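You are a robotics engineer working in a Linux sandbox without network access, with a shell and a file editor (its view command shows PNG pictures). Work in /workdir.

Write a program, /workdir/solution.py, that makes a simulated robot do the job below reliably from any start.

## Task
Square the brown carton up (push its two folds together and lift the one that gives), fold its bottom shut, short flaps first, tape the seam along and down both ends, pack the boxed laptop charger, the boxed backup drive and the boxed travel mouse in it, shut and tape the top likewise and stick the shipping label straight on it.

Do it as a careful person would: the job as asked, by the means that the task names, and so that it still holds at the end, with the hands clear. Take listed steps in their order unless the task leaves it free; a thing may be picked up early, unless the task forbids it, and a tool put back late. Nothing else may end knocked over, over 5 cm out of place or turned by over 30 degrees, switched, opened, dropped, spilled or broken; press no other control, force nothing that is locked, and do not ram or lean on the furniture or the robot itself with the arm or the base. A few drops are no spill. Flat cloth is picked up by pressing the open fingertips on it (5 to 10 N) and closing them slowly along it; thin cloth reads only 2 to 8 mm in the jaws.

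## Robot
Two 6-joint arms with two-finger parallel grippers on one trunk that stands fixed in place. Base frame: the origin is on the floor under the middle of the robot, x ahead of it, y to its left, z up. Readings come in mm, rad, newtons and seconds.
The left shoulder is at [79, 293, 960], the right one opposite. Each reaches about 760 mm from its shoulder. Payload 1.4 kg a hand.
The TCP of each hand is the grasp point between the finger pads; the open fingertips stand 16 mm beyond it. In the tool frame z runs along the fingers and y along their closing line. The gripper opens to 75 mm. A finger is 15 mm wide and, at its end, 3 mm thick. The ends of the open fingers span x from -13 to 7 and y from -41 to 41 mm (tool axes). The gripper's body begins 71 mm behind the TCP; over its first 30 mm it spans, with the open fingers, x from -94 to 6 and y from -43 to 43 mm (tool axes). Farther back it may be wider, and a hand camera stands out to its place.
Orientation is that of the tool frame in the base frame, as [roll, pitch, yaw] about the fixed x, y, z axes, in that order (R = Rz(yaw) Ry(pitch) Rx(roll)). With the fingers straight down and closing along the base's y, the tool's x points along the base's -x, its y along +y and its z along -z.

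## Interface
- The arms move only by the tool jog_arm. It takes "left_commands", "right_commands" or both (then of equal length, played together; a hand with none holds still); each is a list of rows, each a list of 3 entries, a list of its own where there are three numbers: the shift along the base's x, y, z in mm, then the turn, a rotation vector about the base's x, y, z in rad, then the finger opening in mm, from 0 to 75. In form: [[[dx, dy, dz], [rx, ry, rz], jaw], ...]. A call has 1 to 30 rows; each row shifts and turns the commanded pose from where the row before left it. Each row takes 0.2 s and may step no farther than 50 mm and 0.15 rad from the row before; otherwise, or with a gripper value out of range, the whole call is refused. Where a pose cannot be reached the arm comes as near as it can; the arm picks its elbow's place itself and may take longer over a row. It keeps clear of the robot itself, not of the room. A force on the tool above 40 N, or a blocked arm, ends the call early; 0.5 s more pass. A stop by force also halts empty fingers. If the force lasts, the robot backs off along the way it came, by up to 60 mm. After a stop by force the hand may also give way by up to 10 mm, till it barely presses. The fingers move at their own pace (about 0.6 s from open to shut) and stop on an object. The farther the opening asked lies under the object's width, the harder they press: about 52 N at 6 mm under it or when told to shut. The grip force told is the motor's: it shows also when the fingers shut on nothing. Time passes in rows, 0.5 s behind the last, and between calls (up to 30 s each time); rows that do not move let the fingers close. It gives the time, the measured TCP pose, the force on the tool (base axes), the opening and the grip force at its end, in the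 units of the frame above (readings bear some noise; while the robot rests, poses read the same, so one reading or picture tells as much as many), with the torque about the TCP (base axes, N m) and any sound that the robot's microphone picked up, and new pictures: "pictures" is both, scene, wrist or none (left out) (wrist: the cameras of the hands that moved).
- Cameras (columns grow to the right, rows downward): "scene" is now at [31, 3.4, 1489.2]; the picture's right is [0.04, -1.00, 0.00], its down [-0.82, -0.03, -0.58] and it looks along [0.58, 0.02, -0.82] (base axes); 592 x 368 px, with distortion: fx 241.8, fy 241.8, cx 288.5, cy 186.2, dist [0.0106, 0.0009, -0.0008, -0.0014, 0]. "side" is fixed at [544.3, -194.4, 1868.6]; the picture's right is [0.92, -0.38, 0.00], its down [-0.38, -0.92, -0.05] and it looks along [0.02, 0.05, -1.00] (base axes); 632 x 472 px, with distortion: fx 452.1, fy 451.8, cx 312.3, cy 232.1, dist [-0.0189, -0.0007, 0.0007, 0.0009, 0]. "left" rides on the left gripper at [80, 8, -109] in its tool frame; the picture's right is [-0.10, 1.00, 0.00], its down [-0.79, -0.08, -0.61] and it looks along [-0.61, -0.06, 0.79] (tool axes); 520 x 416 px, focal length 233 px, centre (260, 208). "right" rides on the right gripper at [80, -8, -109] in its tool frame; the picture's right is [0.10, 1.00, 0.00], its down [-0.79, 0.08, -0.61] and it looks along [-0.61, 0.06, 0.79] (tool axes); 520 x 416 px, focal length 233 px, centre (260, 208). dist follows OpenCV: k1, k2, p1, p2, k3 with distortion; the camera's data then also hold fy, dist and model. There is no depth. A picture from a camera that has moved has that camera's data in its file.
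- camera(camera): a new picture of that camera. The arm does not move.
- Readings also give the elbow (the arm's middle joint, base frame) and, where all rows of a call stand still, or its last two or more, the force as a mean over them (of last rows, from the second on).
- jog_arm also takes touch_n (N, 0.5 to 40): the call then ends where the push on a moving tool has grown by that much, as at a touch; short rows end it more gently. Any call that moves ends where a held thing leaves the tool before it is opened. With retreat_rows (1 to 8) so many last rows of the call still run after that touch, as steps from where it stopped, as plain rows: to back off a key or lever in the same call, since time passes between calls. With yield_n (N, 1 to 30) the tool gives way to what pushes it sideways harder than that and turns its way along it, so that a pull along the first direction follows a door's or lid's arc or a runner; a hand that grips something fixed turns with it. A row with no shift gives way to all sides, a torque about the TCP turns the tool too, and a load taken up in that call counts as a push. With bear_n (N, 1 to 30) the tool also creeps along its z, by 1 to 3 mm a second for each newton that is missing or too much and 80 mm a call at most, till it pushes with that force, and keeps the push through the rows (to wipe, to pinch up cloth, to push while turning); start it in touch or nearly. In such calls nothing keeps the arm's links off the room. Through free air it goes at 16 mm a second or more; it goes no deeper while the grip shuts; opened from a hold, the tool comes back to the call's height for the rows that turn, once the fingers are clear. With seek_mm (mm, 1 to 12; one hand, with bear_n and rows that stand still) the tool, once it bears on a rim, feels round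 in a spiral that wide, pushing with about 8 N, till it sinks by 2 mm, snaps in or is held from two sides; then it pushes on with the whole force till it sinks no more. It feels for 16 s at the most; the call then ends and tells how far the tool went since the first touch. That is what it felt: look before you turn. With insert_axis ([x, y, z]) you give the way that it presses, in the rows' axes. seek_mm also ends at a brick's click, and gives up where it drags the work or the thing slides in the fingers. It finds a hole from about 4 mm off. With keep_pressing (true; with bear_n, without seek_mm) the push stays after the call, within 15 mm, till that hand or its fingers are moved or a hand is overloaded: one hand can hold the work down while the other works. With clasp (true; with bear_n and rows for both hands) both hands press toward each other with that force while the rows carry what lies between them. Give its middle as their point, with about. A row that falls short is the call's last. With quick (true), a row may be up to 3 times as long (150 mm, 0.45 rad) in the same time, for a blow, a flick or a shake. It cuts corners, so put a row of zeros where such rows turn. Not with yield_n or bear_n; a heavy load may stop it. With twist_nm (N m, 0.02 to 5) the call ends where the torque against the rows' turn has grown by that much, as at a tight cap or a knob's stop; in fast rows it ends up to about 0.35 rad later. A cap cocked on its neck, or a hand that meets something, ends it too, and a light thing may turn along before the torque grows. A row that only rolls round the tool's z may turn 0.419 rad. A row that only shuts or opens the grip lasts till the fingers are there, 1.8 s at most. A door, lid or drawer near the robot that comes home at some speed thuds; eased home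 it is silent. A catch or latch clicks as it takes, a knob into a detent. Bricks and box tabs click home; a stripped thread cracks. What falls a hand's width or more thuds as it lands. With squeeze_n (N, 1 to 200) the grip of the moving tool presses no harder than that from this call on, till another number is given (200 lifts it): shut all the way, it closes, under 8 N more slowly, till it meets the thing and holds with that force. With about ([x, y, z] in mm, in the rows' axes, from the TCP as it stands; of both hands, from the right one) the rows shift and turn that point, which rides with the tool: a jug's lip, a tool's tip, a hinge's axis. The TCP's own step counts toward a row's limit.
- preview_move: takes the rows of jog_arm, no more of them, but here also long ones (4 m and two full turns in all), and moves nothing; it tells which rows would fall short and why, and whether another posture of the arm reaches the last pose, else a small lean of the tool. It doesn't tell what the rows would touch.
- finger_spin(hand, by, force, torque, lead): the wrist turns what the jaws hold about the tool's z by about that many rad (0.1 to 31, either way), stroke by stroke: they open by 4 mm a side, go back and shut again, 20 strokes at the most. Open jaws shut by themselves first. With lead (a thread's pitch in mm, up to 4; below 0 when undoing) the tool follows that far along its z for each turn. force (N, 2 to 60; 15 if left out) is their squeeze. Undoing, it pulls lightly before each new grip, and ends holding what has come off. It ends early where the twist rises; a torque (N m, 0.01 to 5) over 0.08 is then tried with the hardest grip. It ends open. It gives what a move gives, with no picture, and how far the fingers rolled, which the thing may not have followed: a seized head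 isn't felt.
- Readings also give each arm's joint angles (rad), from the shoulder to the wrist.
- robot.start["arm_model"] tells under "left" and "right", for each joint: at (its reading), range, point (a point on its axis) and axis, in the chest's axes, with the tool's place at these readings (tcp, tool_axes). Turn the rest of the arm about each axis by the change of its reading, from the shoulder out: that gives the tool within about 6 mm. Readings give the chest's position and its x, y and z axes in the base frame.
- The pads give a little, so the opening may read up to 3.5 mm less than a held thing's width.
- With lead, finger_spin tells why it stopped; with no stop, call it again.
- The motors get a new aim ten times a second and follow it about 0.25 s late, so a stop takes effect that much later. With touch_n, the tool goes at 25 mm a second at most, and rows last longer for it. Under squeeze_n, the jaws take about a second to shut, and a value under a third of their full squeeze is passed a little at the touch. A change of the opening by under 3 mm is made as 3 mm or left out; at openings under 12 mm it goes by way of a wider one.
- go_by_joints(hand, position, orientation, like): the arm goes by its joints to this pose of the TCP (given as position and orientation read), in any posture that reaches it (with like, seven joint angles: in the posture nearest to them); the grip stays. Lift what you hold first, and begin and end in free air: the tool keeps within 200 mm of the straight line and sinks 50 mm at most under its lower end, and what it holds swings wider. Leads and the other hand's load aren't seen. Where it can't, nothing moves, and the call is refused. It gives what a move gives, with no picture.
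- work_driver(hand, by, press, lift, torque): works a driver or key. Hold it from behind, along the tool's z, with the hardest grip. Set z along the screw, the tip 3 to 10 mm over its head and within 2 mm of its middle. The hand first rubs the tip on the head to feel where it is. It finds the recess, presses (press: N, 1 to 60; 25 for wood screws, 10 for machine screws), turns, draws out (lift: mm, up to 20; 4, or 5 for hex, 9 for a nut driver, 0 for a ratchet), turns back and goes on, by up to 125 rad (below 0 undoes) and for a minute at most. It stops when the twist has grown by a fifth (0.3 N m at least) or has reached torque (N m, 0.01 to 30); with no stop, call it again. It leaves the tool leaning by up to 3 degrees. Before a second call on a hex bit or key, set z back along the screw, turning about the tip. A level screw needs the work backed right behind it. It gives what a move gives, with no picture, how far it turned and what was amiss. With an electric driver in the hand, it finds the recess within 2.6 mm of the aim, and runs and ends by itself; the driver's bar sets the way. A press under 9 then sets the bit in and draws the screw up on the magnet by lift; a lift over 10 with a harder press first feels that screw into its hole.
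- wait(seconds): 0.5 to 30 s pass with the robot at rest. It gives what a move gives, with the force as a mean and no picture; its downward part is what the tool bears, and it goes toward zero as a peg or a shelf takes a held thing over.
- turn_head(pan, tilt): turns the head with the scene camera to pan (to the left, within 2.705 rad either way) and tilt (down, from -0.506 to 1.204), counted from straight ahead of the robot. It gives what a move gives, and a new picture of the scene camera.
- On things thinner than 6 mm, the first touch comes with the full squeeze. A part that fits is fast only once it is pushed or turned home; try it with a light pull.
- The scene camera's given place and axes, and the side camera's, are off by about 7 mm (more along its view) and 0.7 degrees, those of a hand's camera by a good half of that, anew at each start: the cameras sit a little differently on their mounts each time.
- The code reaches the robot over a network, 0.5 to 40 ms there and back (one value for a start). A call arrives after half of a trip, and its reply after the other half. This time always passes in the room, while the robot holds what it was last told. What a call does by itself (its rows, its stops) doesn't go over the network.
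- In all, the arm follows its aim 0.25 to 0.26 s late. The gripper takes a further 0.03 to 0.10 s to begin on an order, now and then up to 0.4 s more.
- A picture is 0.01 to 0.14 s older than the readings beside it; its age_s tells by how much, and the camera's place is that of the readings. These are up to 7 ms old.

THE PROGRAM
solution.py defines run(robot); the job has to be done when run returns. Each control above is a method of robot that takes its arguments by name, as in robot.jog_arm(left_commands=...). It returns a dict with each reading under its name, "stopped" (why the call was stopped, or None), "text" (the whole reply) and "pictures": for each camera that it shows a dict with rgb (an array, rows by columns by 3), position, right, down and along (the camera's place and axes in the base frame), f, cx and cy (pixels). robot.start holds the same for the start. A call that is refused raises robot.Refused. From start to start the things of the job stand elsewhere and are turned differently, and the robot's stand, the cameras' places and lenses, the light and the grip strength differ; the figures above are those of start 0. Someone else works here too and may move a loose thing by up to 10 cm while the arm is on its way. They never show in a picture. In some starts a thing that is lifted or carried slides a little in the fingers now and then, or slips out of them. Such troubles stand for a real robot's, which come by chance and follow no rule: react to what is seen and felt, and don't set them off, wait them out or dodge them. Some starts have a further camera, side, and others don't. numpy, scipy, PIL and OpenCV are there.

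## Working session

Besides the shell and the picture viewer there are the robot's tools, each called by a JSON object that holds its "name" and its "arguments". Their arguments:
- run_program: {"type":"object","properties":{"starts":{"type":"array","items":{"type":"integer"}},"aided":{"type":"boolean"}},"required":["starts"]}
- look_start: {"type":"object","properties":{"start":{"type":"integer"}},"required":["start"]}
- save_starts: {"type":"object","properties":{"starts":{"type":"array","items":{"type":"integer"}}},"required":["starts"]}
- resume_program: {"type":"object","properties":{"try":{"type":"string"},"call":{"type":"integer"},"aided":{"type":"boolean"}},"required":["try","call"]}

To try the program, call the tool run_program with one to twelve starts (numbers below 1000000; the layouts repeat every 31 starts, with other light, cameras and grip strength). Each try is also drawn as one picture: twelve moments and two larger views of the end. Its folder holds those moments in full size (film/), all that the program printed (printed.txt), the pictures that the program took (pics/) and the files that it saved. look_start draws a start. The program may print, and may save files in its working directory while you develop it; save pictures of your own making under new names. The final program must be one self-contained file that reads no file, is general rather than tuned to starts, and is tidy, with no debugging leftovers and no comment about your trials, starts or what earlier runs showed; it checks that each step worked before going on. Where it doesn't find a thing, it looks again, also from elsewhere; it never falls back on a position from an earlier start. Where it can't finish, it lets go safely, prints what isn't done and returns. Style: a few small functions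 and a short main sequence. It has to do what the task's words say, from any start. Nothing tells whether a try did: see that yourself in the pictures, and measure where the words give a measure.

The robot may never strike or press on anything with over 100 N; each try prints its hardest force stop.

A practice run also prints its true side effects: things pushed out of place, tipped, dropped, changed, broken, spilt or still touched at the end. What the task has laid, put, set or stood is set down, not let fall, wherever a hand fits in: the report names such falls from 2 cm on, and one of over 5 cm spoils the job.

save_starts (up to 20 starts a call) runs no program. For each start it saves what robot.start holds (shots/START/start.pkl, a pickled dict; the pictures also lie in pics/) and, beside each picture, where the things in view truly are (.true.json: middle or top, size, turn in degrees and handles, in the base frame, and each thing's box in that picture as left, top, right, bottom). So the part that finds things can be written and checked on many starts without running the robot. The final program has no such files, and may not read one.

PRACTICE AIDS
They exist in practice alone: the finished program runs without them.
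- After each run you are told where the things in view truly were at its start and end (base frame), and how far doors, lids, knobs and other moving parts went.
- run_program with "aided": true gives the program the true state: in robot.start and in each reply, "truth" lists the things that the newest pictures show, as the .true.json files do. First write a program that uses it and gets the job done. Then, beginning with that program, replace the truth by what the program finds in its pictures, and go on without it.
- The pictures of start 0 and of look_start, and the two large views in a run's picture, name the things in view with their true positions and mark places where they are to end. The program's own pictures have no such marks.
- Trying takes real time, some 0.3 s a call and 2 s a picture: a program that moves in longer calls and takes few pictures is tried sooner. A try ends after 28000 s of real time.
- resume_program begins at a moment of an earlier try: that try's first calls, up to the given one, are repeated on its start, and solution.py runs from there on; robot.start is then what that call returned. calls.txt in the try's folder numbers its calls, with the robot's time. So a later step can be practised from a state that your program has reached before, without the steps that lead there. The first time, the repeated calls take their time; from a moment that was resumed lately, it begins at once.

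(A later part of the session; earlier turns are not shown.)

```bash
cd /workdir && cat src/60_gun.py src/61_slide.py src/62_square.py
```

```text
# ---------------------------------------------------------------- handling the tape gun

HANDLE, ROLLER, GUN_MIDDLE = np.array([[-106, -26.5, 0], [103, -60, 0], [-16, -6.5, 0]])
GUN_WEIGHT, GUN_PARTS = 4.5, (((-60, 118), (-74, 54), (-30, 30)), ((-192, -60), (-38, -15), (-17, 17)))
CARRY_GRASPS, WORK_GRASP = [reaching(0, slope) for slope in (80, 70, 60, 90)], reaching(0, 70, 180)
PARKING = np.array([425, -605, 32])


def gun_aim(pose, grasp, lift=0.0, jaw=None):
    """The hand round the handle of a gun that lies at pose."""
    axes = turn(Z, pose[2])
    return Aim(on_bench(pose, 29 + lift) + axes @ HANDLE, axes @ grasp, jaw, at=ZERO)


def take_gun(bot, grasp):
    go(bot, 'right', gun_aim(bot.belief['gun'], grasp, 85, 60))
    confirm(bot, 'gun', 'right')
    pose = bot.belief['gun']
    bot.move(15, right=[gun_aim(pose, grasp, 40), gun_aim(pose, grasp)])
    if not 17 < bot.grip('right', 0) < 27:
        raise Trouble('the tape gun is not in the hand')
    bot.belief.drop('gun')
    bulk = np.vstack([list(product(*part)) for part in GUN_PARTS])
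    bot.loads['right'] = Load(GUN_WEIGHT, (GUN_MIDDLE - HANDLE) @ grasp, (bulk - HANDLE) @ grasp)
    bot.move(15, right=gun_aim(pose, grasp, 45))
    bot.homes.setdefault('gun', pose)


def lay_gun(bot, grasp, pose):
    bot.move(20, right=gun_aim(pose, grasp, 45))
    bot.move(8, right=gun_aim(pose, grasp, 1))
    bot.loads['right'] = Load()
    bot.move(hold=2, right=gun_aim(pose, grasp))
    bot.grip('right', 60)
    bot.belief.set('gun', pose, [4, 4, 3], gun_shape)
    bot.move(20, right=gun_aim(pose, grasp, 85))


def move_gun(bot, goal):
    """Carry the gun to a pose, unless it lies there."""
    start = bot.belief['gun']
    if np.linalg.norm(np.r_[goal[:2] - start[:2], 2 * wrap(goal[2] - start[2])]) < 25:
        return
    plans = ([gun_aim(pose, grasp, lift, 60) for pose in (start, goal) for lift in (0, 85)] for grasp in CARRY_GRASPS)
    grasp = turn(Z, -start[2]) @ choose(bot, 'right', plans, [obstacles(bot, ['gun'])], enough=10)[0].tool
    take_gun(bot, grasp)
    go(bot, 'right', gun_aim(goal, grasp, 60))
    lay_gun(bot, grasp, goal)


def park_gun(bot):
    """Lay the gun out of the carton's way, turned so that the hand can take it to work with it."""
    move_gun(bot, inboard(bot, PARKING, 85))


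def fetch_gun(bot):
    park_gun(bot)
    take_gun(bot, WORK_GRASP)


def return_gun(bot):
    move_gun(bot, bot.homes['gun'])
    confirm(bot, 'gun', 'right')
    go(bot, 'right', REST)


# ---------------------------------------------------------------- sliding the flat carton within reach

FLAT_PLACES = np.array([[450, -128, -91], [445, -150, -92], [438, -172, -93]])
FLAT_HALF, GYRATION = ((LONG + SHORT) / 2 + 2, WALL / 2 + FLAP), 115.0


def flat_middle(pose):
    return on_bench(pose) + SHORT / 2 * level(pose[2])


def astray(pose, goal):
    return np.linalg.norm(np.r_[flat_middle(pose) - flat_middle(goal), 3.5 * wrap(pose[2] - goal[2])])


def slid(pose, side, lever, distance):
    """The flat carton's pose once it has been pushed on one of its sides, off the middle by a lever."""
    spin = -np.degrees(lever * distance / GYRATION ** 2)
    middle = flat_middle(pose) + distance * np.sinc(spin / 360) * level(pose[2] + 90 * side + spin / 2)
    return np.r_[(middle - SHORT / 2 * level(pose[2] + spin))[:2], pose[2] + spin]


def stroke_paths(hand, pose, side, lever, distance):
    """Ways for the fingertips, open or shut, to skim over the bench and push the flat carton's edge."""
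    inward, along = level(pose[2] + 90 * side), level(pose[2] + 90 * side + 90)
    edge = flat_middle(pose) - FLAT_HALF[side % 2] * inward + lever * along
    poses = [slid(pose, side, lever, share * distance) for share in (0, 0.33, 0.67, 1)]
    straight = heading_of(edge - shoulder(hand))
    hands = [(tool, 75) for tool in straddling(along, (90, 105, 80, 120, 60, 130, 50))]
    hands += [(reaching(straight + off, slope, roll), 0) for slope in (85, 65, 45) for off in (0, 35, -35) for roll in (0, 90, -90)]
    for tool, jaw in hands:
        if tool[:, 0] @ inward > -0.4 or tool[:, 2] @ inward > -0.1:
            touch = Aim(edge + 3.5 * Z, tool, jaw, at=foremost(tool, 0.3 * inward - Z))
            clear = [touch._replace(point=touch.point - back * inward + up * Z) for back, up in ((36, 50), (36, 7), (22, 0))]
            yield clear + [carried(touch, pose, there) for there in poses] + [carried(clear[0], pose, poses[-1])]


def plan_stroke(bot, goal):
    """The hand and its aims for the best push that is free to be made."""
    pose, walls = bot.belief['carton'], obstacles(bot, ['carton'])
    pushes = [(side, share * (FLAT_HALF[1 - side % 2] - 48), distance) for side in range(4)
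              for share in np.linspace(-1, 1, 9) for distance in (12, 20, 32, 48, 70)]
    for push in sorted(pushes, key=lambda push: astray(slid(pose, *push), goal))[:80]:
        corners = np.vstack([solid.corners for share in (0.5, 1)
                             for solid in flat_shape(slid(pose, *push[:2], share * push[2]))])
        for hand in HANDS[::-1] if clearance(corners, walls) > 8 else ():
            aims, least = best_of(stroke_paths(hand, pose, *push), lambda aims: (ease(hand, aim, aim.jaw, walls) for aim in aims), 9)
            if least > 4:
                bot.note('push', np.round(push), hand, aims[0].jaw, describe(aims[0].tool), round(least), slid(pose, *push))
                return hand, aims
    raise Trouble('there is no room to slide the carton')


def slide_flat(bot):
    """Push the flat carton about till both hands can reach its folds."""
    walls = obstacles(bot, ['carton'])

    def room(place):
        yield max(ease('left', aims[-1], 0, walls) for aims in stop_paths(place + 14 * Y))
        leaning = tube_shape([*(place + 20 * Y), 135])[-1].corners
        yield clearance(np.vstack(np.linspace(leaning, np.roll(leaning, 1, 0), 9)), walls) - 10
    goal = best_of(FLAT_PLACES, room, 8)[0]
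    for _ in range(10):
        if astray(bot.belief['carton'], goal) < 22:
            return
        hand, aims = plan_stroke(bot, goal)
        go(bot, other_hand(hand), REST)
        go(bot, hand, aims[0])
        confirm(bot, 'carton', hand)
        bot.move(12, hold=0, **{hand: aims[1:3]})
        bot.move(7, **{hand: aims[3:-1]})
        bot.move(15, **{hand: aims[-1]})
        views = [bot.snap(hand)]
        go(bot, hand, REST)
        views.append(bot.snap('scene'))
        find(bot, views, 'carton')
        bot.note('slid', refine(bot.belief, views, (14, 9, 6, 4))['carton'], bot.belief['carton'], bot.errs())
    raise Trouble('the flat carton does not come to its place')


# ---------------------------------------------------------------- squaring the carton up

def lower_tip(tool, jaw):
    return TIP - (jaw / 2 + 3) * Y * np.sign(tool[2, 1])


def toward_low_fold(pose, slope):
    """Frame of the right hand as it works on the high fold."""
    heading = min(pose[2] + 180, 72)
    return frame(mix(level(heading), -Z, slope), level(heading + 90))


def stop_paths(pose):
    _, u, v = placed(pose)
    for off, place in product((0, 15, 30), (0, -15, 15, -30, 30)):
        tool = frame(mix(mix(u, v, off), -Z, 55), -v)
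        foot = on_bench(pose) - (LONG / 2 + 11 + off / 6) * u + place * v
        yield [Aim(foot + up * Z, tool, 0, at=lower_tip(tool, 0)) for up in (70, 6, 0)]


def stop_low_fold(bot):
    """Stand the left fingertips on the bench, as a stop for the low fold."""
    go(bot, 'right', REST)
    before = bot.belief['carton']
    aims = choose(bot, 'left', stop_paths(before), [obstacles(bot, ['carton'])], enough=10)
    go(bot, 'left', aims[0])
    confirm(bot, 'carton', 'left')
    _, low, stop = (carried(aim, before, bot.belief['carton']) for aim in aims)
    bot.move(15, left=low)
    bot.move(5, left=stop._replace(force=-3 * Z))
    bot.move(left=stop._replace(force=6 * level(before[2]) - 16 * Z))


def crack(bot, push):
    """Push the high fold toward the stop with a finger's edge, and lift it till the carton gives."""
    pose = [*bot.belief['carton'][:3], 2]
    u = level(pose[2])
    high, tool = creases(pose)[2], toward_low_fold(pose, 55)
    under = lower_tip(tool, 0)
    edge, beside = 2 * TIP - under, on_bench(high + 18 * u)
    go(bot, 'right', Aim(beside + 70 * Z, tool, 0, at=under))
    bot.move(15, right=Aim(beside + 6 * Z, tool, at=under))
    bot.move(5, right=Aim(beside - 3 * Z, tool, None, -2 * Z, under))
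    height = high[2] + 0.5 + bot.where('right', under).point[2] - BENCH
    for _ in range(4):
        bot.move(12, hold=0, right=Aim(high + 30 * u + Z, tool, at=edge))
        bot.move(7, right=[Aim(high + out * u, tool, at=edge) for out in (25, -20)])
        miss = bot.where('right', edge).point[2] - height
        if abs(miss) < 1.3:
            break
        high[2] -= 0.8 * miss
    for force in (7, 14, push):
        start = bot.where('right', edge).point
        start += np.cross(u, np.cross(bot.aims['right'].point - start, u))
        bot.move(right=Aim(start, tool, None, -force * u - Z, edge))
    for angle in (8, 14, 20, 26, 36, 46):
        given = np.linalg.norm(bot.where('right', edge).point - start + 360 * u) < 349
        if angle < 30 or given:
            point = start + SHORT * (mix(u, Z, angle) - mix(u, Z, 2))
            bot.move(8, right=Aim(point, tool, None, -(6 if given else push) * mix(u, Z, angle / 2.5), edge))
    bot.move(12, right=Aim(start + 8 * u + 25 * Z, tool, at=edge))
    bot.move(right=Aim(start + 30 * u + 80 * Z, tool, 34, at=edge))
    bot.belief.set('carton', [*pose[:3], 16 if given else 2], [1] * 4, tube_shape)
    glance(bot, ['right'], 'carton', [5, 5, 2, 6], (30, 20, 12, 6, 4))
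    bot.note('cracked', given, bot.belief['carton'])
    if bot.belief['carton'][3] < 5:
        raise Trouble('the carton does not give')


def fold_over(bot):
    """Fork the high fold and swing it up and well past square, so that it springs back to square."""
    pose = bot.belief['carton']
    u = level(pose[2])
    foot = creases(pose)[1]

    def fork(angle, force, out=0):
        slope = max(50, np.degrees(np.arccos(0.65 * np.sin(np.radians(angle)))) * (angle > 90))
        tool = toward_low_fold(pose, slope)
        point = foot + (153 - min(22, 4 + angle / 2)) * mix(u, Z, angle) + 2 * mix(-Z, u, angle)
        return Aim(point + out * u, tool, 34, force, lower_tip(tool, 28))
    bot.move(15, right=[fork(pose[3], ZERO, 25), fork(pose[3], ZERO), fork(pose[3], -5 * u)])
    bot.move(10, right=[fork(angle, -5 * u) for angle in np.linspace(pose[3], 75, 5)[1:]]
             + [fork(90, -4 * u - 8 * Z)])
    bot.move(left=bot.shifted('left', -6 * u + 4 * Z, force=ZERO))
    bot.move(left=bot.shifted('left', -70 * u + 100 * Z))
    go(bot, 'left', REST)
    succeeds(partial(bot.move, 10, right=[fork(angle, -2 * u - 11 * Z) for angle in (105, 120, 130, 138)]))
    bot.show('over')
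    bot.move(12, right=[fork(angle, -6 * Z) for angle in (125, 110, 95)] + [fork(88, ZERO)])
    bot.move(15, right=bot.shifted('right', 60 * u + 45 * Z))
    bot.belief.mean[bot.belief.slots['carton'][3]] = 87
    watch_carton(bot, [10, 10, 5, 5])


def open_fold(bot, pushes):
    slide_flat(bot)
    stop_low_fold(bot)
    crack(bot, next(pushes))


def square_up(bot):
    persist(bot, 'gun', ['right'], park_gun)
    persist(bot, 'carton', HANDS, open_fold, cycle((22, 25, 28)), tries=6)
    fold_over(bot)


def tip_up(bot, hinge, ahead, place, height):
    """Lift the lying carton by the upper long flap that points at the robot, and stand it on its far end.

    height is that of the flap's hinge once the carton stands.
    """
    onward, width = level(place[2] - 90), SHORT + 1.5 * BOARD

    def tilted(angle):
        return on_bench(place) + (26 - width / 2) * onward + turn(np.cross(onward, Z), angle) @ (width * onward + height * Z)
    stages = [(hinge - 85 * ahead + 30 * Z, ahead, 35), (hinge - 75 * ahead - 12 * Z, ahead, 32),
              (hinge - 12 * Z, ahead, 32), (hinge, ahead, 32), (hinge + 50 * Z + 10 * ahead, ahead, 55),
              (tilted(35) + 16 * Z, onward, 72), *((tilted(angle), onward, 72) for angle in (31, 20, 11, 1)),
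              (tilted(1) + 70 * Z - 45 * onward, onward, 72)]

    def path(lean, side):
        return [Aim(hinge - 42 * mix(way, -Z, slope), frame(mix(mix(way, -Z, slope), np.cross(way, Z), lean),
                                                            side * np.cross(way, Z)), at=ZERO) for hinge, way, slope in stages]
    go(bot, 'left', REST)
    aims = choose(bot, 'right', (path(lean, side) for lean in (0, 15, -15, 30, -30) for side in (1, -1)),
                  [obstacles(bot, ['carton'])], enough=14)
    go(bot, 'right', aims[0]._replace(jaw=75))
    bot.move(15, right=aims[1:4])
    if not 0.7 < bot.grip('right', 0) < 8:
        raise Trouble('the flap is not in the fingers')
    bot.move(12, right=aims[4])
    bot.move(12, hold=2, right=aims[5])
    bot.move(8, right=aims[6:8])
    bot.grip('right', 30)
    bot.move(8, right=aims[8:10])
    bot.grip('right', 45)
    bot.move(15, right=aims[10])
    bot.belief.set('carton', [*place, 0, 0, 0, 0, -5], [1] * 8, partial(box_shape, height))


def work_place(bot):
    return inboard(bot, np.array([462, -170, 132]), 120)


def watch_carton(bot, slack):
    bot.note('watch', round(watch(bot, 'carton', on_bench(bot.belief['carton'], 90), slack), 2), bot.belief['carton'], bot.miss())


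def stand_tube(bot):
    """Stand the squared carton on its top flaps; it sways as it is set down."""
    pose, place = bot.belief['carton'], work_place(bot)
    ahead, sway = placed(pose)[2], -30 * level(place[2])
    hinge = np.mean(creases(pose)[2:], 0) + BOARD / 2 * Z - WALL / 2 * ahead
    tip_up(bot, hinge, ahead, place + sway, UPSIDE_DOWN)
    bot.belief.mean[bot.belief.slots['carton'][:3]] = place
    watch_carton(bot, [15, 15, 8, 8, 5, 5, 5, 10])
```

```bash
cd /workdir && cat src/66_tape.py src/68_turn.py src/70_pack.py src/72_label.py
```

```text
# ---------------------------------------------------------------- taping

END_WALL, TAPE_DOWN = LONG / 2 + BOARD + 12, -47.0
ROLLER_PUSH, WALL_HOLD = 6.0, 24.0


def roller_aim(bot, along, height, tilt, force=ZERO):
    """The gun upright over the seam, its roller's axis so far along the carton and over its top.

    At tilt 0 the gun points straight down; with a negative tilt its handle leads the way.
    """
    pose = bot.belief['carton']
    ahead = level(pose[2])
    x, y = mix(-Z, ahead, tilt), mix(-ahead, -Z, tilt)
    point = on_bench(pose, rim(bot) + BOARD / 2 + height) + along * ahead
    return Aim(point, np.column_stack([x, y, np.cross(x, y)]) @ WORK_GRASP, None, force, WORK_GRASP.T @ (ROLLER - HANDLE))


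def gun_tilt(along):
    return np.interp(along, [-100, 0, 100], [18, 0, -57])


def gun_walls(aim):
    """The held gun as obstacles."""
    axes = aim.tool @ WORK_GRASP.T
    parts = [(np.mean(part, 1), np.ptp(part, 1) / 2) for part in GUN_PARTS]
    return [(*faces(slab('red', tcp_of(aim) + axes @ (middle - HANDLE - half * Z), *(axes * half * [1, 1, 2]).T)), False)
            for middle, half in parts]


class Roller:
    """Steers the gun's roller over the carton; lead makes up for the arm's lag, shift for the carton's place."""

    def __init__(self, bot):
        self.bot, self.shift, self.lead = bot, ZERO, ZERO

    def aim(self, along, height, tilt, force):
        aim = roller_aim(self.bot, along, height, tilt, force)
        return aim._replace(point=aim.point + self.shift + self.lead)

    def to(self, along, height, out=ZERO, push=ROLLER_PUSH, within=20):
        """Bring the roller to a place; out is the normal of the face that it presses on."""
        bot = self.bot
        for _ in range(6):
            self.lead = self.lead - (self.lead @ out) * out
            aim = self.aim(along, height, gun_tilt(along), -push * out)
            bot.move(6, right=aim)
            miss = bot.where('right', aim.at).point - aim.point + self.lead
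            self.shift = self.shift + 0.7 * (miss @ out) * out
            self.lead = np.clip(self.lead - 0.6 * miss, -25, 25)
            m = level(bot.belief['carton'][2]); F = np.array([m, np.cross(m, Z), Z])  # DEV
            bot.note(along, height, 'miss', *[np.round(F @ v).astype(int) for v in (miss, self.lead, self.shift, bot.force('right'))])
            if abs(miss @ out) > 14 or np.linalg.norm(miss) > 30:
                break
            if np.linalg.norm(miss) < within:
                return
        raise Trouble('the roller has left its track')

    def lay(self, places, out, rips):
        """Roll through places on a face; the tape is heard to rip off its roll as it sticks."""
        self.bot.heard.clear()
        self.to(*places[0], out, 3)
        for place in places:
            self.to(*place, out)
        self.to(*places[-1], out, 3)
        self.bot.note('heard', self.bot.heard)
        if self.bot.heard.count('rip') < rips:
            raise Trouble('the tape does not stick')

    def cut(self, out):
        """Tilt the gun on the far end till its blade parts the tape."""
        self.bot.heard.clear()
        for tilt in (-50, -44, -39, -35, -31):
            self.bot.move(6, right=self.aim(END_WALL, TAPE_DOWN, tilt, -ROLLER_PUSH * out))
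            if 'snap' in self.bot.heard:
                self.bot.move(10, right=[self.aim(END_WALL + off, TAPE_DOWN, tilt, ZERO) for off, tilt in ((8, tilt), (30, -57))])
                return
        raise Trouble('the tape is not cut')


def hold_beside_seam(bot):
    """Move the left hand off the seam, to press on the far flap out of the gun's way."""
    heading = bot.belief['carton'][2]
    passes = [roller_aim(bot, along, 13, gun_tilt(along)) for along in (-30, 20, 60, 100)]
    passes += [roller_aim(bot, END_WALL + off, height, tilt) for off, height, tilt in
               ((0, 0, -57), (0, TAPE_DOWN, -57), (0, TAPE_DOWN, -35), (30, TAPE_DOWN, -57))]
    spots = (Aim(on_flap(bot, FAR, 90, 18, along, 2), reaching(heading - off, slope, roll), 0)
             for along in (35, 55, 15) for slope in (40, 30, 50) for off in (220, 210, 230, 200, 190) for roll in (-45, -90, 0))
    spot = choose(bot, 'left', ([spot] * len(passes) for spot in spots),
                  [scene_with(bot, {}, range(4)) + gun_walls(aim) for aim in passes], passes, 14)[0]
    withdraw(bot, 'left')
    bot.move(left=[spot._replace(point=spot.point + 70 * Z), spot._replace(point=spot.point + 10 * Z)])
    bot.move(5, left=spot)
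    bear_down(bot, 10)


def bear_down(bot, force):
    bot.move(left=bot.shifted('left', force=-force * Z))


def tape_seam(bot):
    """While the left hand holds the long flaps, tape up the right end, along the seam and down the left end."""
    along, roller = level(bot.belief['carton'][2]), Roller(bot)
    persist(bot, 'gun', ['right'], fetch_gun)
    bot.move(right=bot.shifted('right', 75 * Z))
    bot.travel(right=roller_aim(bot, -190, 40, 5))
    bot.move(15, right=[roller_aim(bot, -END_WALL - off, TAPE_DOWN, 18) for off in (35, 8)])
    bear_down(bot, WALL_HOLD)
    roller.to(-END_WALL - 6, TAPE_DOWN, within=5)
    roller.lay([(-END_WALL, height) for height in np.linspace(TAPE_DOWN, -8, 5)], -along, 2)
    roller.to(-END_WALL - 1, 8)
    bear_down(bot, 12)
    roller.to(-END_WALL + 5, 18, within=5)
    roller.to(-101, 18, within=4)
    roller.lay([(place, 13) for place in range(-101, -30, 10)], Z, 2)
    hold_beside_seam(bot)
    roller.lay([(place, 13) for place in range(-30, 101, 10)], Z, 4)
    roller.to(104, 17)
    roller.to(END_WALL - 2, 14, within=4)
    roller.to(END_WALL + 5, -4, within=4)
    bear_down(bot, WALL_HOLD)
    roller.lay([(END_WALL, height) for height in np.linspace(-8, TAPE_DOWN, 5)], along, 2)
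    roller.cut(along)
    withdraw(bot, 'left')
    go(bot, 'left', REST)
    bot.move(right=[roller_aim(bot, END_WALL + 30, 50, -57), roller_aim(bot, 0, 70, -10), roller_aim(bot, -170, 55, 5)])
    park = inboard(bot, PARKING, 85)
    bot.travel(right=gun_aim(park, WORK_GRASP, 120))
    lay_gun(bot, WORK_GRASP, park)
    watch_carton(bot, [8, 8, 4, 1, 1, 1, 1, 1])


# ---------------------------------------------------------------- turning the carton over

AXLE_HEIGHT, AXLE_OFF, CLASP = 100.0, 50.0, 12.0


def foremost(tool, direction):
    """The corner of the shut fingertips that leads in a direction."""
    return TIP + np.clip(tool.T @ direction * 5, -1, 1) * [10, 3, 0]


def roll_over(bot, place):
    """Lift the carton between two fingertips on its ends, near the near wall, so that it swings onto its far wall."""
    pose, solids = bot.belief['carton'], bot.belief.solids('carton')
    along, around = level(pose[2]), obstacles(bot, ['carton'])
    axle, lying = on_bench(pose, AXLE_HEIGHT) + AXLE_OFF * level(pose[2] + 90), SHORT / 2 + BOARD + AXLE_OFF
    heights = AXLE_HEIGHT + np.array([0, 5, 12, 24, 36, 48, 58, 66, 70, 60, 45, lying - AXLE_HEIGHT])
    middles = [on_bench(axle + share * (on_bench(place) - axle), height) for share, height in zip(np.linspace(0, 1, 12), heights)]
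    scenes = [around + [(normals @ spin.T, offsets - normals @ axle + normals @ spin.T @ middle, True)
                        for normals, offsets in map(faces, solids)]
              for middle, angle in zip(middles, (0, 2, 6, 12, 20, 30, 45, 65, 80, 90, 90, 90)) for spin in [turn(along, angle)]]

    def pivots(hand):
        inward = -SIDE[hand] * along
        for tool in sorted((tool for tool in TOOLS if inward @ tool[:, 2] > 0.4), key=lambda tool: -inward @ tool[:, 2]):
            yield [Aim(middle - (LONG / 2 + BOARD + off) * inward, tool, 0, at=foremost(tool, inward))
                   for middle, off in zip(middles + middles[::11], [0] * 12 + [26] * 2)]
    paths = {hand: choose(bot, hand, pivots(hand), scenes + scenes[::11], enough=12)[:12] for hand in HANDS}
    leads = dict.fromkeys(HANDS, ZERO)

    def both(step, off=0, push=0):
        return {hand: aims[step]._replace(point=aims[step].point + leads[hand] + off * SIDE[hand] * along,
                                          force=-push * SIDE[hand] * along) for hand, aims in paths.items()}
    for hand, aim in both(0, 26).items():
        go(bot, hand, aim)
    for step, off, push in [(0, 16, 0), (0, 8, 0), (0, 0, 0), (0, 0, CLASP / 2)] + [(k, 0, CLASP) for k in range(12)]:
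        bot.move(6, **both(step, off, push))
        misses = {hand: bot.where(hand, aims[step].at).point - aims[step].point for hand, aims in paths.items()}
        leads = {hand: leads[hand] - 0.6 * (miss - (miss @ along) * along) for hand, miss in misses.items()}
        bot.note('clasp', step, *[np.round(np.array([along, np.cross(along, Z), Z]) @ v).astype(int) for v in (*misses.values(), *leads.values())])
        if step in (4, 6, 8, 10, 11): bot.show()  # DEV
        if push and (misses['right'] - misses['left']) @ along > 22:
            raise Trouble('the carton has slipped from the fingertips')
    bot.move(**both(-1))
    bot.move(10, **both(-1, 26))
    bot.belief.set('carton', [*place[:2], pose[2]], [1, 1, 1], lying_shape)


def lying_shape(pose):
    """The carton on its far wall, about the axle that it swung on; its top flaps point along v."""
    origin, u, v = placed(pose)
    half = (UPSIDE_DOWN + BOARD) / 2
    return [slab('card', origin + (AXLE_HEIGHT - half) * v, (LONG / 2 + BOARD) * u, half * v, (SHORT + 2 * BOARD) * Z)]


def turn_over(bot):
    """Turn the carton onto its taped bottom, in two quarter turns."""
    place = work_place(bot)
    roll_over(bot, place)
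    watch_carton(bot, [12, 12, 6])
    bot.mark('lying')
    origin, _, v = placed(bot.belief['carton'])
    tip_up(bot, origin + (AXLE_HEIGHT - FLAP) * v + (SHORT + 1.5 * BOARD) * Z, -v, place, UPRIGHT)
    watch_carton(bot, [15, 15, 8, 1, 5, 5, 5, 10])


# ---------------------------------------------------------------- packing

PACKING = {'charger': (1, 0), 'drive': (-1, 0), 'mouse': (-1, ITEMS['drive'][3])}
ROW, ITEM_SQUEEZE, OVER_FLAPS = 28.0, 18, 240.0


def item_grasps(pitches, tilts=(0,), twists=(0,)):
    """Tool frames in an item's axes, the straightest first."""
    ways = sorted(product(pitches, tilts, twists), key=lambda way: np.abs(way) @ [1, 5, 3])
    return [turn(Z, twist) @ turn(X, tilt) @ frame(-Z, side * X) @ turn(Y, pitch)
            for pitch, tilt, twist in ways for side in (1, -1)]


GRASPS = {'right': item_grasps([0]), 'left': item_grasps(range(-40, 31, 10), (0, 10, -10), (0, 15, -15))}


def item_path(name, pose, grasp, jaw=75):
    """Aims from above down to the top of an item that lies at pose."""
    top, tool = on_bench(pose, ITEMS[name][3] + 3), turn(Z, pose[2]) @ grasp
    return [Aim(top + up * Z - back * tool[:, 2], tool, jaw, at=ZERO) for up, back in ((30, 45), (20, 12), (0, 0))]


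def item_bulk(name):
    """Points on an item's sides, about the middle of its top."""
    _, length, width, height = ITEMS[name]
    return np.array(list(product(np.linspace(-length, length, 5) / 2, (-width / 2, width / 2), (0, -height))))


def pick_path(bot, hand, name):
    return choose(bot, hand, (item_path(name, bot.belief[name], grasp) for grasp in GRASPS[hand]),
                  [obstacles(bot, [name])], enough=16, needed=5)


def pick_item(bot, hand, name):
    """Go over an item, look whether it is still there, and lift it; gives the pitch of the grasp."""
    go(bot, other_hand(hand), REST)
    hover = pick_path(bot, hand, name)[0]
    grasp = turn(Z, -bot.belief[name][2]) @ hover.tool
    go(bot, hand, hover)
    confirm(bot, name, hand)
    aims = item_path(name, bot.belief[name], grasp, None)
    bot.move(10, hold=0, **{hand: aims[1]})
    bot.arrive(hand, aims[2])
    if abs(bot.grip(hand, 0, ITEM_SQUEEZE) - ITEMS[name][2] + 1) > 4:
        raise Trouble(f'the {name} is not in the fingers')
    bot.belief.drop(name)
    bot.loads[hand] = Load(1.5, ZERO, item_bulk(name) @ grasp)
    bot.move(15, **{hand: aims[1::-1]})
    return np.degrees(np.arcsin(grasp[2, 0]))


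def put_item(bot, hand, name, aims):
    """Carry an item along some aims, let it go at the last, and come back the same way."""
    go(bot, hand, aims[0])
    bot.move(15, hold=0, **{hand: aims[:-2]})
    lead = bot.arrive(hand, aims[-2])
    bot.move(6, hold=2, **{hand: aims[-1]._replace(point=aims[-1].point + lead)})
    bot.show('put ' + name)
    if bot.gap(hand) < ITEMS[name][2] - 5:
        raise Trouble(f'the {name} has slipped from the fingers')
    bot.grip(hand, ITEMS[name][2] + 5)
    bot.loads[hand] = Load()
    bot.move(18, **{hand: aims[-2::-1]})


def hand_over(bot, name):
    """Set an item down with the left hand where the right one can take it."""
    grasp = frame(-Z, X) @ turn(Y, pick_item(bot, 'left', name))
    walls = obstacles(bot)

    def room(spot):
        outline = on_bench(spot, ITEMS[name][3]) + item_bulk(name) @ turn(Z, spot[2]).T
        yield min((outline @ bot.edge[0] - bot.edge[1]).min(), clearance(outline, walls))
        for hand, grasps in (('left', [grasp]), ('right', GRASPS['right'])):
            yield max(min(ease(hand, aim, 75, walls) for aim in item_path(name, spot, g)[::2]) for g in grasps)
    spots = sorted(product(range(300, 501, 20), range(-40, 161, 20), range(0, 360, 15)),
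                   key=lambda spot: np.linalg.norm(np.subtract(spot, (340, 60, 140))))
    spot, least = best_of(spots, room, 18)
    bot.note('spot', spot, least)
    put_item(bot, 'left', name, item_path(name, spot, grasp, None))
    bot.belief.set(name, spot, [5, 5, 4], SOUGHT[name][0])


def stow_path(bot, name):
    """Aims from over the flaps down to an item's place in the carton; the hand's body stays near the middle."""
    (origin, u, v), (row, under) = placed(bot.belief['carton']), PACKING[name]
    heights = [*np.linspace(OVER_FLAPS, 85 + under / 2, 7), 2 * BOARD + under + ITEMS[name][3] + 11]
    return [Aim(origin - 4 * u + np.interp(height, [105, 180], [row * ROW, 0]) * v + height * Z,
                turn(u, np.interp(height, [105, OVER_FLAPS], [row * 15, -16])) @ frame(-Z, u), at=ZERO)
            for height in heights]


def pack(bot, name):
    if not succeeds(pick_path, bot, 'right', name):
        hand_over(bot, name)
    pick_item(bot, 'right', name)
    go(bot, 'right', stow_path(bot, name)[0])
    bot.note('fit', glance(bot, ['scene', 'right'], 'carton', [4, 4, 2, 1, 3, 3, 3, 3]), bot.belief['carton'], bot.miss())
    put_item(bot, 'right', name, stow_path(bot, name))


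def pack_all(bot):
    for name in PACKING:
        persist(bot, name, HANDS, pack, name)
    watch_carton(bot, [8, 8, 4, 1, 4, 4, 4, 4])


# ---------------------------------------------------------------- the label

LABEL_LONG, LABEL_WIDE, FEEDER_TOP, OFF_SEAM = 114.0, 76.0, 75.0, 18.0


def label_aim(point, heading, slope, grasp, jaw=None, along=2.0):
    """The hand on the end of a label that points along a heading and down; a place along the label is at point."""
    return Aim(point, reaching(heading, slope) @ grasp, jaw, at=along * grasp[2])


def peel_path(bot, grasp):
    origin, _, v = placed(bot.belief['feeder'])
    end, heading = origin - LABEL_LONG / 2 * v + FEEDER_TOP * Z, heading_of(v)
    return [label_aim(end + out * v + up * Z, heading, 20, grasp, jaw) for out, up, jaw in
            ((-56, 20, 30), (0, 0, 30), (-20, 6, 0), (-80, 46, 0), (-90, 110, 0))]


def on_top(bot, along, across, up=0.0):
    """A point over the shut carton, measured from the middle of the label's place."""
    origin, u, v = placed(bot.belief['carton'])
    return origin + along * u + (OFF_SEAM + across) * v + (UPRIGHT + BOARD / 2 + up) * Z


def lay_path(bot, grasp):
    """Aims that touch the label's free end down, and then draw the open fingers off it."""
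    heading = bot.belief['carton'][2] - 180
    return [label_aim(on_top(bot, back - LABEL_LONG / 2, 0, up), heading, slope, grasp, jaw, LABEL_LONG + 2)
            for back, up, slope, jaw in ((0, 50, 25, 0), (0, 8, 25, 0), (0, 0, 15, 0), (40, 8, 15, 12), (70, 50, 25, 12))]


def label_grasp(bot):
    grasps = [turn(Z, roll) @ turn(Y, lean) for lean in (0, 12, -12, 24, -24, 36, -36) for roll in (90, -90)]
    walls = obstacles(bot, touched=['feeder', 'carton'])
    aims = choose(bot, 'left', (peel_path(bot, grasp) + lay_path(bot, grasp) for grasp in grasps), [walls], enough=12)
    return reaching(bot.belief['feeder'][2] + 90, 20).T @ aims[0].tool


def take_label(bot):
    """Pinch the end of the label that overhangs the feeder, and draw it off; gives the grasp."""
    go(bot, 'right', REST)
    look_at(bot, 'left', on_bench(bot.belief['feeder'], FEEDER_TOP))
    confirm(bot, 'feeder', 'left')
    grasp = label_grasp(bot)
    go(bot, 'left', peel_path(bot, grasp)[0])
    bot.note('fit', glance(bot, ['scene', 'left'], 'feeder', [3, 3, 2]), bot.belief['feeder'])
    aims = peel_path(bot, grasp)
    lead = bot.arrive('left', aims[1])
    bot.show('at label', 'left')
    bot.grip('left', 0)
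    bot.move(5, left=aims[2]._replace(point=aims[2].point + lead))
    bot.move(8, left=aims[3:])
    outline = list(product((-LABEL_WIDE / 2, LABEL_WIDE / 2), (-10, 10), np.linspace(0, LABEL_LONG, 4)))
    bot.loads['left'] = Load(bulk=np.array(outline)[:, [1, 0, 2]] @ grasp)
    bot.show('label')
    return grasp


def dab(bot, aim):
    bot.move(15, hold=0, right=[aim._replace(point=aim.point + up * Z) for up in (10, 3)])
    bot.move(right=aim._replace(force=-12 * Z))
    bot.move(hold=0, right=aim._replace(point=aim.point + 10 * Z))


def stick_label(bot, grasp):
    """Lay the label along the seam, pin its free end, let go, and press it on all over."""
    go(bot, 'left', lay_path(bot, grasp)[0])
    bot.note('fit', glance(bot, CAMERAS, 'carton', [4, 4, 2, 0.3, 1, 1, 1, 1]), bot.belief['carton'], bot.miss())
    aims, along = lay_path(bot, grasp), level(bot.belief['carton'][2])
    pin = choose(bot, 'right', ([Aim(on_top(bot, -38, 0, up), tool, 0) for up in (45, 12, 0)] for tool in TOOLS
                                if tool[2, 2] < -0.7 and -0.2 < along @ tool[:, 2] < 0.3),
                 [obstacles(bot, touched=['carton'])], aims[2:3], 20)
    bot.move(10, left=aims[1])
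    bot.arrive('left', aims[2], 8)
    bot.loads['left'] = Load()
    go(bot, 'right', pin[0])
    bot.move(8, right=pin[1:])
    bot.move(right=bot.shifted('right', force=-8 * Z))
    bot.show('pinned', 'left')
    bot.grip('left', 12)
    bot.move(8, left=aims[3:])
    bot.show('laid', 'left')
    go(bot, 'left', REST)
    bot.move(right=pin[0])
    spots = [(place, across) for place in (-19, 0, 19) for across in (0, 14, 28, -14, -28)]
    aims = choose(bot, 'right', ([Aim(on_top(bot, *spot), tool, 54) for spot in spots]
                                 for tool in straddling(along, (80, 70, 60))), [obstacles(bot, ['carton'])])
    go(bot, 'right', aims[0]._replace(point=aims[0].point + 45 * Z))
    for aim in aims:
        dab(bot, aim)
    withdraw(bot, 'right')
    go(bot, 'right', REST)


def label_carton(bot):
    stick_label(bot, persist(bot, 'feeder', ['left'], take_label))
```

```bash
cd /workdir && cat tools/kit.py tools/sol tools/sm tools/ed.py; ls tools; ls tries 2>/dev/null | tail -20; ls
```

```text
"dev harness: logging, truth, checkpoints"
import sys,os,glob,pickle,time,traceback
sys.path[:0]=['/workdir/build']
import job
from job import *
np.set_printoptions(precision=1,suppress=True,linewidth=200)
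def log(*a):
    with open('log.txt','a') as f: print(*a,file=f)
I=lambda v:np.round(v).astype(int)
class Proxy:
    def __init__(s,robot): s.r=robot;s.start=robot.start;s.Refused=robot.Refused;s.said=set();s.calls=0;s.truth={};s.seen=set();s.note(robot.start)
    def note(s,r):
        if r.get('truth'): s.seen={t['name'] for t in r['truth']}
        for t in r.get('truth') or []: s.truth[t['name']]=t
    def __getattr__(s,n):
        def f(**k):
            r=getattr(s.r,n)(**k);s.calls+=1;s.note(r)
            for l in r.get('text','').split('\n'):
                if any(w in l.lower() for w in('sound','heard','microphone')) and l.strip()!='heard: rip': log('   ~',l[:150])
                elif n=='jog_arm' and not re.match(r'(time|left_|right_|chest|head pan|heard|$)',l) and l[:40] not in s.said: s.said.add(l[:40]);log('   ?',l[:500])
            return r
        return f
class Dev(Bot):
    heard=[]
    def play(s,steps,hold,**k):
        q0={h:s.readings(h) for h in steps}
        try: Bot.play(s,steps,hold,**k)
        except Trouble as e: log('  TROUBLE',str(e)[:100],[l[:400] for l in s.reply['text'].split('\n') if 'reach' in l],[I(s.where(h).point) for h in steps]);raise
        fr=[f for f in traceback.extract_stack() if f.name not in('play','move','travel','grip')][-1]
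        for h in steps if fr.name not in('to','roll_over') else ():
            a=s.aims[h];w=s.where(h,a.at);q,m=inverse(h,tcp_of(a),a.tool)
            log('%s:%d'%(fr.name[:9],fr.lineno),'%.0f'%s.reply['time'],h[0],I(w.point),'e',I(w.point-a.point),I(np.degrees(rotvec(w.tool@a.tool.T))),'F',I(s.force(h)),'g%.0f'%s.gap(h),'!!%d'%m if m<3 else '')
            with open('q.txt','a') as f: print(int(h=='left'),*inverse(h,*s.sent[h])[0],*s.readings(h),*steps[h][max(0,len(steps[h])-3)][0],*q0[h],np.linalg.norm(a.force),hold,file=f)
    def miss(s):
        T=s.robot.truth;w=[T.get('brown carton '+n) for n in('left wall','right wall')]
        if None in w or not w[0]['name'] in s.robot.seen or not w[1]['name'] in s.robot.seen: return ''
        a,c=[np.array(x['centre']) for x in w];p=s.belief['carton'];e=p[:2]-(a+c)[:2]/2
        return 'ERR along %.1f across %.1f yaw %.1f'%(e@level(p[2])[:2],e@level(p[2]-90)[:2],wrap(p[2]-heading_of(a-c),180))
    def errs(s): return errs(s.belief,{k:v for k,v in s.robot.truth.items()})
    def snap(s,c):
        v=Bot.snap(s,c);return v
    def mark(s,name):
        s.reply=s.robot.wait(seconds=0.5);d={k:v for k,v in s.__dict__.items() if k not in('robot','reply')}
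        pickle.dump((d,s.robot.calls,s.robot.truth,[s.reply[h+'_position'] for h in HANDS]),open('mark_%.1f.pkl'%s.reply['time'],'wb'));log('MARK',name,'call',s.robot.calls,'t',s.reply['time'])
    def show(s,tag='',cam='side'):
        r=s.robot.camera(camera=cam if cam in s.robot.start['pictures'] or s.has_side else 'scene');T=s.robot.truth;t=T.get('brown carton')
        if t: log('   >',tag,I(t['centre']),'yaw',t['yaw'],'tilt',t.get('tilt'),'old'*('brown carton' not in s.robot.seen),' '.join('%s=%s'%(''.join(w[0] for w in n.split()[2:]),t['now']) for n,t in sorted(T.items()) if 'now' in t and n in s.robot.seen and 'back wall' not in n and 'right wall' not in n and abs(t['now'])>1.5),[n for n in s.robot.seen if 'tape' in n and n!='red tape gun'] or '')
def begin(robot):
    p=Proxy(robot);st=robot.start
    if st['time']>0:
        found=[]
        for f in sorted(glob.glob('/workdir/runs/*/mark_*.pkl'))[::-1]:
            dt=abs(float(f.split('mark_')[1][:-4])-st['time'])
            if dt<.35:
                d,n,T,pos=pickle.load(open(f,'rb'));found.append((dt+max(np.abs(np.array(x)-st[h+'_position']).max() for h,x in zip(HANDS,pos)),len(found),f,d,n,T))
        if found and min(found)[0]<3:
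            e,_,f,d,n,T=min(found)
            if e>.4:log('state mismatch',e,f)
            b=Dev.__new__(Dev);b.__dict__.update(d);b.loads={h:Load(*l) for h,l in b.loads.items()};b.__dict__.setdefault('homes',{});b.robot=p;b.reply=st;p.calls=n;p.truth={**T,**p.truth};return b
        raise SystemExit('NO STATE %s %s %s'%(st['time'],st['left_position'],st['right_position']))
    b=Dev(p);b.has_side='side' in st['pictures'];return b
def note(s,*a): log('   #',*a)
Dev.note=note
def truths(T):
    o={}
    for n,k in(('charger','boxed laptop charger'),('drive','boxed backup drive'),('mouse','boxed travel mouse'),('feeder','shipping label'),('carton','brown carton')):
        if k in T:o[n]=np.r_[T[k]['centre'][:2],T[k]['yaw']]
    if 'red tape gun' in T:t=T['red tape gun'];o['gun']=np.r_[(t['centre']+38.5*level(t['yaw'])+9.5*level(t['yaw']+90))[:2],t['yaw']]
    return o
def errs(belief,T):
    s=''
    for n,t in truths(T).items():
        if n in belief.slots:
            e=belief[n][:3]-t;e[2]=wrap(e[2],360 if n in('gun','feeder') else 180);s+=' %s %s'%(n[:2],e)
    return s
def pin(b):
    "shift the belief's gauge onto the truth (dev only)"
    T=truths(b.robot.truth);d=np.mean([T[n][:2]-b.belief[n][:2] for n in ITEMS],0);B=b.belief
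    for n in B.slots:B.mean[B.slots[n][6:8] if n in HANDS else B.slots[n][:2]]+=d
    log('pinned',d,errs(B,b.robot.truth))

def guard(f):
    def run(robot):
        b=begin(robot)
        try: f(b)
        except Exception as e:
            fr=traceback.extract_tb(e.__traceback__);log('FAILED',repr(e)[:150],[(x.name,x.lineno) for x in fr[2:8]]);b.show()
    return run
class DryRobot:
    "kinematic stand-in: goes exactly where it is told"
    Refused=RuntimeError
    def __init__(s,b): s.b=b;s.truth={};s.seen=set();s.calls=0;s.t=0;s.start=dict(pictures={})
    def reply(s,**k):
        r=dict(time=s.t,stopped=None,text='')
        for h in HANDS:
            p,R=s.b.sent[h];r.update({h+'_position':p,h+'_orientation':Rotation.from_matrix(R).as_euler('xyz'),h+'_joint angles':np.insert(inverse(h,p,R)[0],2,0),h+'_finger_gap':max(s.b.jaws[h],s.gap),h+'_contact_force':ZERO})
        return r
    gap=2.5
    def jog_arm(s,**k): s.t+=.5+.2*len(k.get('left_commands',k.get('right_commands')));return s.reply()
    wait=reply
def dry(run,name=-1):
    "state of a checkpoint with a kinematic robot; pictures are skipped"
    f=sorted(glob.glob('/workdir/runs/%s*/mark_*.pkl'%run),key=lambda f:float(f.split('mark_')[1][:-4]))[name];d,n,T,pos=pickle.load(open(f,'rb'))
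    b=Dev.__new__(Dev);b.__dict__.update(d);b.loads={h:Load(*l) for h,l in b.loads.items()};b.robot=DryRobot(b);b.robot.truth=T;b.reply=b.robot.reply();b.show=b.mark=lambda *a:None;b.snap=lambda c:None;b.miss=lambda:''
    job.refine=lambda bel,v,r,names=None,rough=False:dict.fromkeys(bel.shapes,.6)
    os.chdir('/tmp');open('log.txt','w');return b
def why(hand,aim,jaw,walls,other=None):
    c,room=job.balls(hand,aim,jaw);R=job.RADII;o=[(2*room,'room%s'%I(np.degrees(inverse(hand,tcp_of(aim),aim.tool)[0])))]
    nm=lambda i:str(I(job.HAND_BALLS[i,:3])) if i<len(job.HAND_BALLS) else 'arm%d'%(i-len(job.HAND_BALLS))
    for k,(n,off,t) in enumerate(walls+job.FURNITURE):
        g=(c@n.T-off).max(1)-R;g=(g+2)/job.FROM_TIP if t else g;o.append((g.min(),'%s~w%d%s'%(nm(g.argmin()),k-len(walls),'t'*int(t))))
    if other is not None:
        G=cdist(c,other[0])-job.BERTHS-job.BERTHS[:,None];i,j=np.unravel_index(G.argmin(),G.shape);o.append((G.min(),nm(i)+'~other'+nm(j)))
    return min(o)
def explain(limit=8):
    "make choose print what binds"
    old=job.choose
    def choose(bot,hand,plans,scenes,beside=(None,),enough=25,needed=0):
        p=old(bot,hand,plans,scenes,beside,enough,-99);mate=other_hand(hand);jaw=bot.jaws[hand];r=[]
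        for k,(a,w,o) in enumerate(zip(p,cycle(scenes),cycle(beside))):
            jaw=jaw if a.jaw is None else a.jaw;e=why(hand,a,jaw,w,o and job.balls(mate,o,bot.jaws[mate] if o.jaw is None else o.jaw))
            if e[0]<limit:r.append('%d:%.0f %s'%(k,*e))
        print('  ',traceback.extract_stack()[-2].name,hand,describe(p[-1].tool),r);return p
    job.choose=choose

def steps(b,first=0,last=99):
    for k,(w,f) in list(enumerate(STEPS))[first:last+1]:
        f(b)
        if k==0 and b.robot.truth: pin(b)
        b.show('done %d'%k);b.mark('%d %s'%(k,w))
#!/bin/bash
# tools/sol < body  -> solution.py
cd /workdir; { echo "import sys; sys.path.insert(0,'/workdir/tools')"; echo "from kit import *"; echo "@guard"; echo "def run(b):"; sed 's/^/    /'; } > solution.py; python3 tools/build.py; python3 -m py_compile solution.py build/job.py
#!/bin/bash
# summary of a batch: tools/sm 107 [regex]
for d in /workdir/runs/$1_*; do echo "== $(basename $d) $(grep MARK $d/log.txt | tail -1 | cut -c6-)"; grep -E "${2:-FAILED|RETRY|TROUBLE}" $d/log.txt | sed -E 's/ +/ /g; s/\[ /[/g; s/\.0([], ])/\1/g' | cut -c1-${3:-230}; done
"ed('45_plan', old, new): exact replacement;  fn('45_plan', name, text): replace a top-level function"
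import re
def ed(f,a,b):
    p='/workdir/src/%s.py'%f;s=open(p).read();assert s.count(a)==1,(f,s.count(a),a[:60]);open(p,'w').write(s.replace(a,b))
def fn(f,name,text):
    p='/workdir/src/%s.py'%f;s=open(p).read();m=re.search(r'^def %s\(.*?(?=\n\n\n|\n*\Z)'%name,s,re.S|re.M);assert m,name
    s=s[:m.start()]+text.strip('\n')+s[m.end():];open(p,'w').write(re.sub(r'\n{4,}','\n\n\n',s))
__pycache__
ba0.py
ba1.py
ba2.py
ba3.py
ba4.py
ba5.py
bl.py
build.py
cam.py
col.py
crop.py
d1.py
d2.py
d3.py
design.py
dev.py
ed.py
edge.py
exp_sq.py
exp_sq2.py
exp_tip.py
f1.py
f2.py
fitcaps.py
fitcaps2.py
g1.py
g2.py
g3.py
g4.py
g5.py
g6.py
g7.py
g8.py
g9.py
geo.py
h1.py
h2.py
kfit.py
kin.py
kit.py
last.py
lay.py
layouts.pkl
layouts.py
lg
mont.py
mv.py
off.py
parts.py
plan_view.py
q1.py
rp.py
s1.py
s2.py
s3.py
s4.py
s5.py
s6.py
s7.py
sm
sol
steps.py
tv.py
__pycache__
build
pics
runs
shots
solution.py
src
start0
tools
v
```

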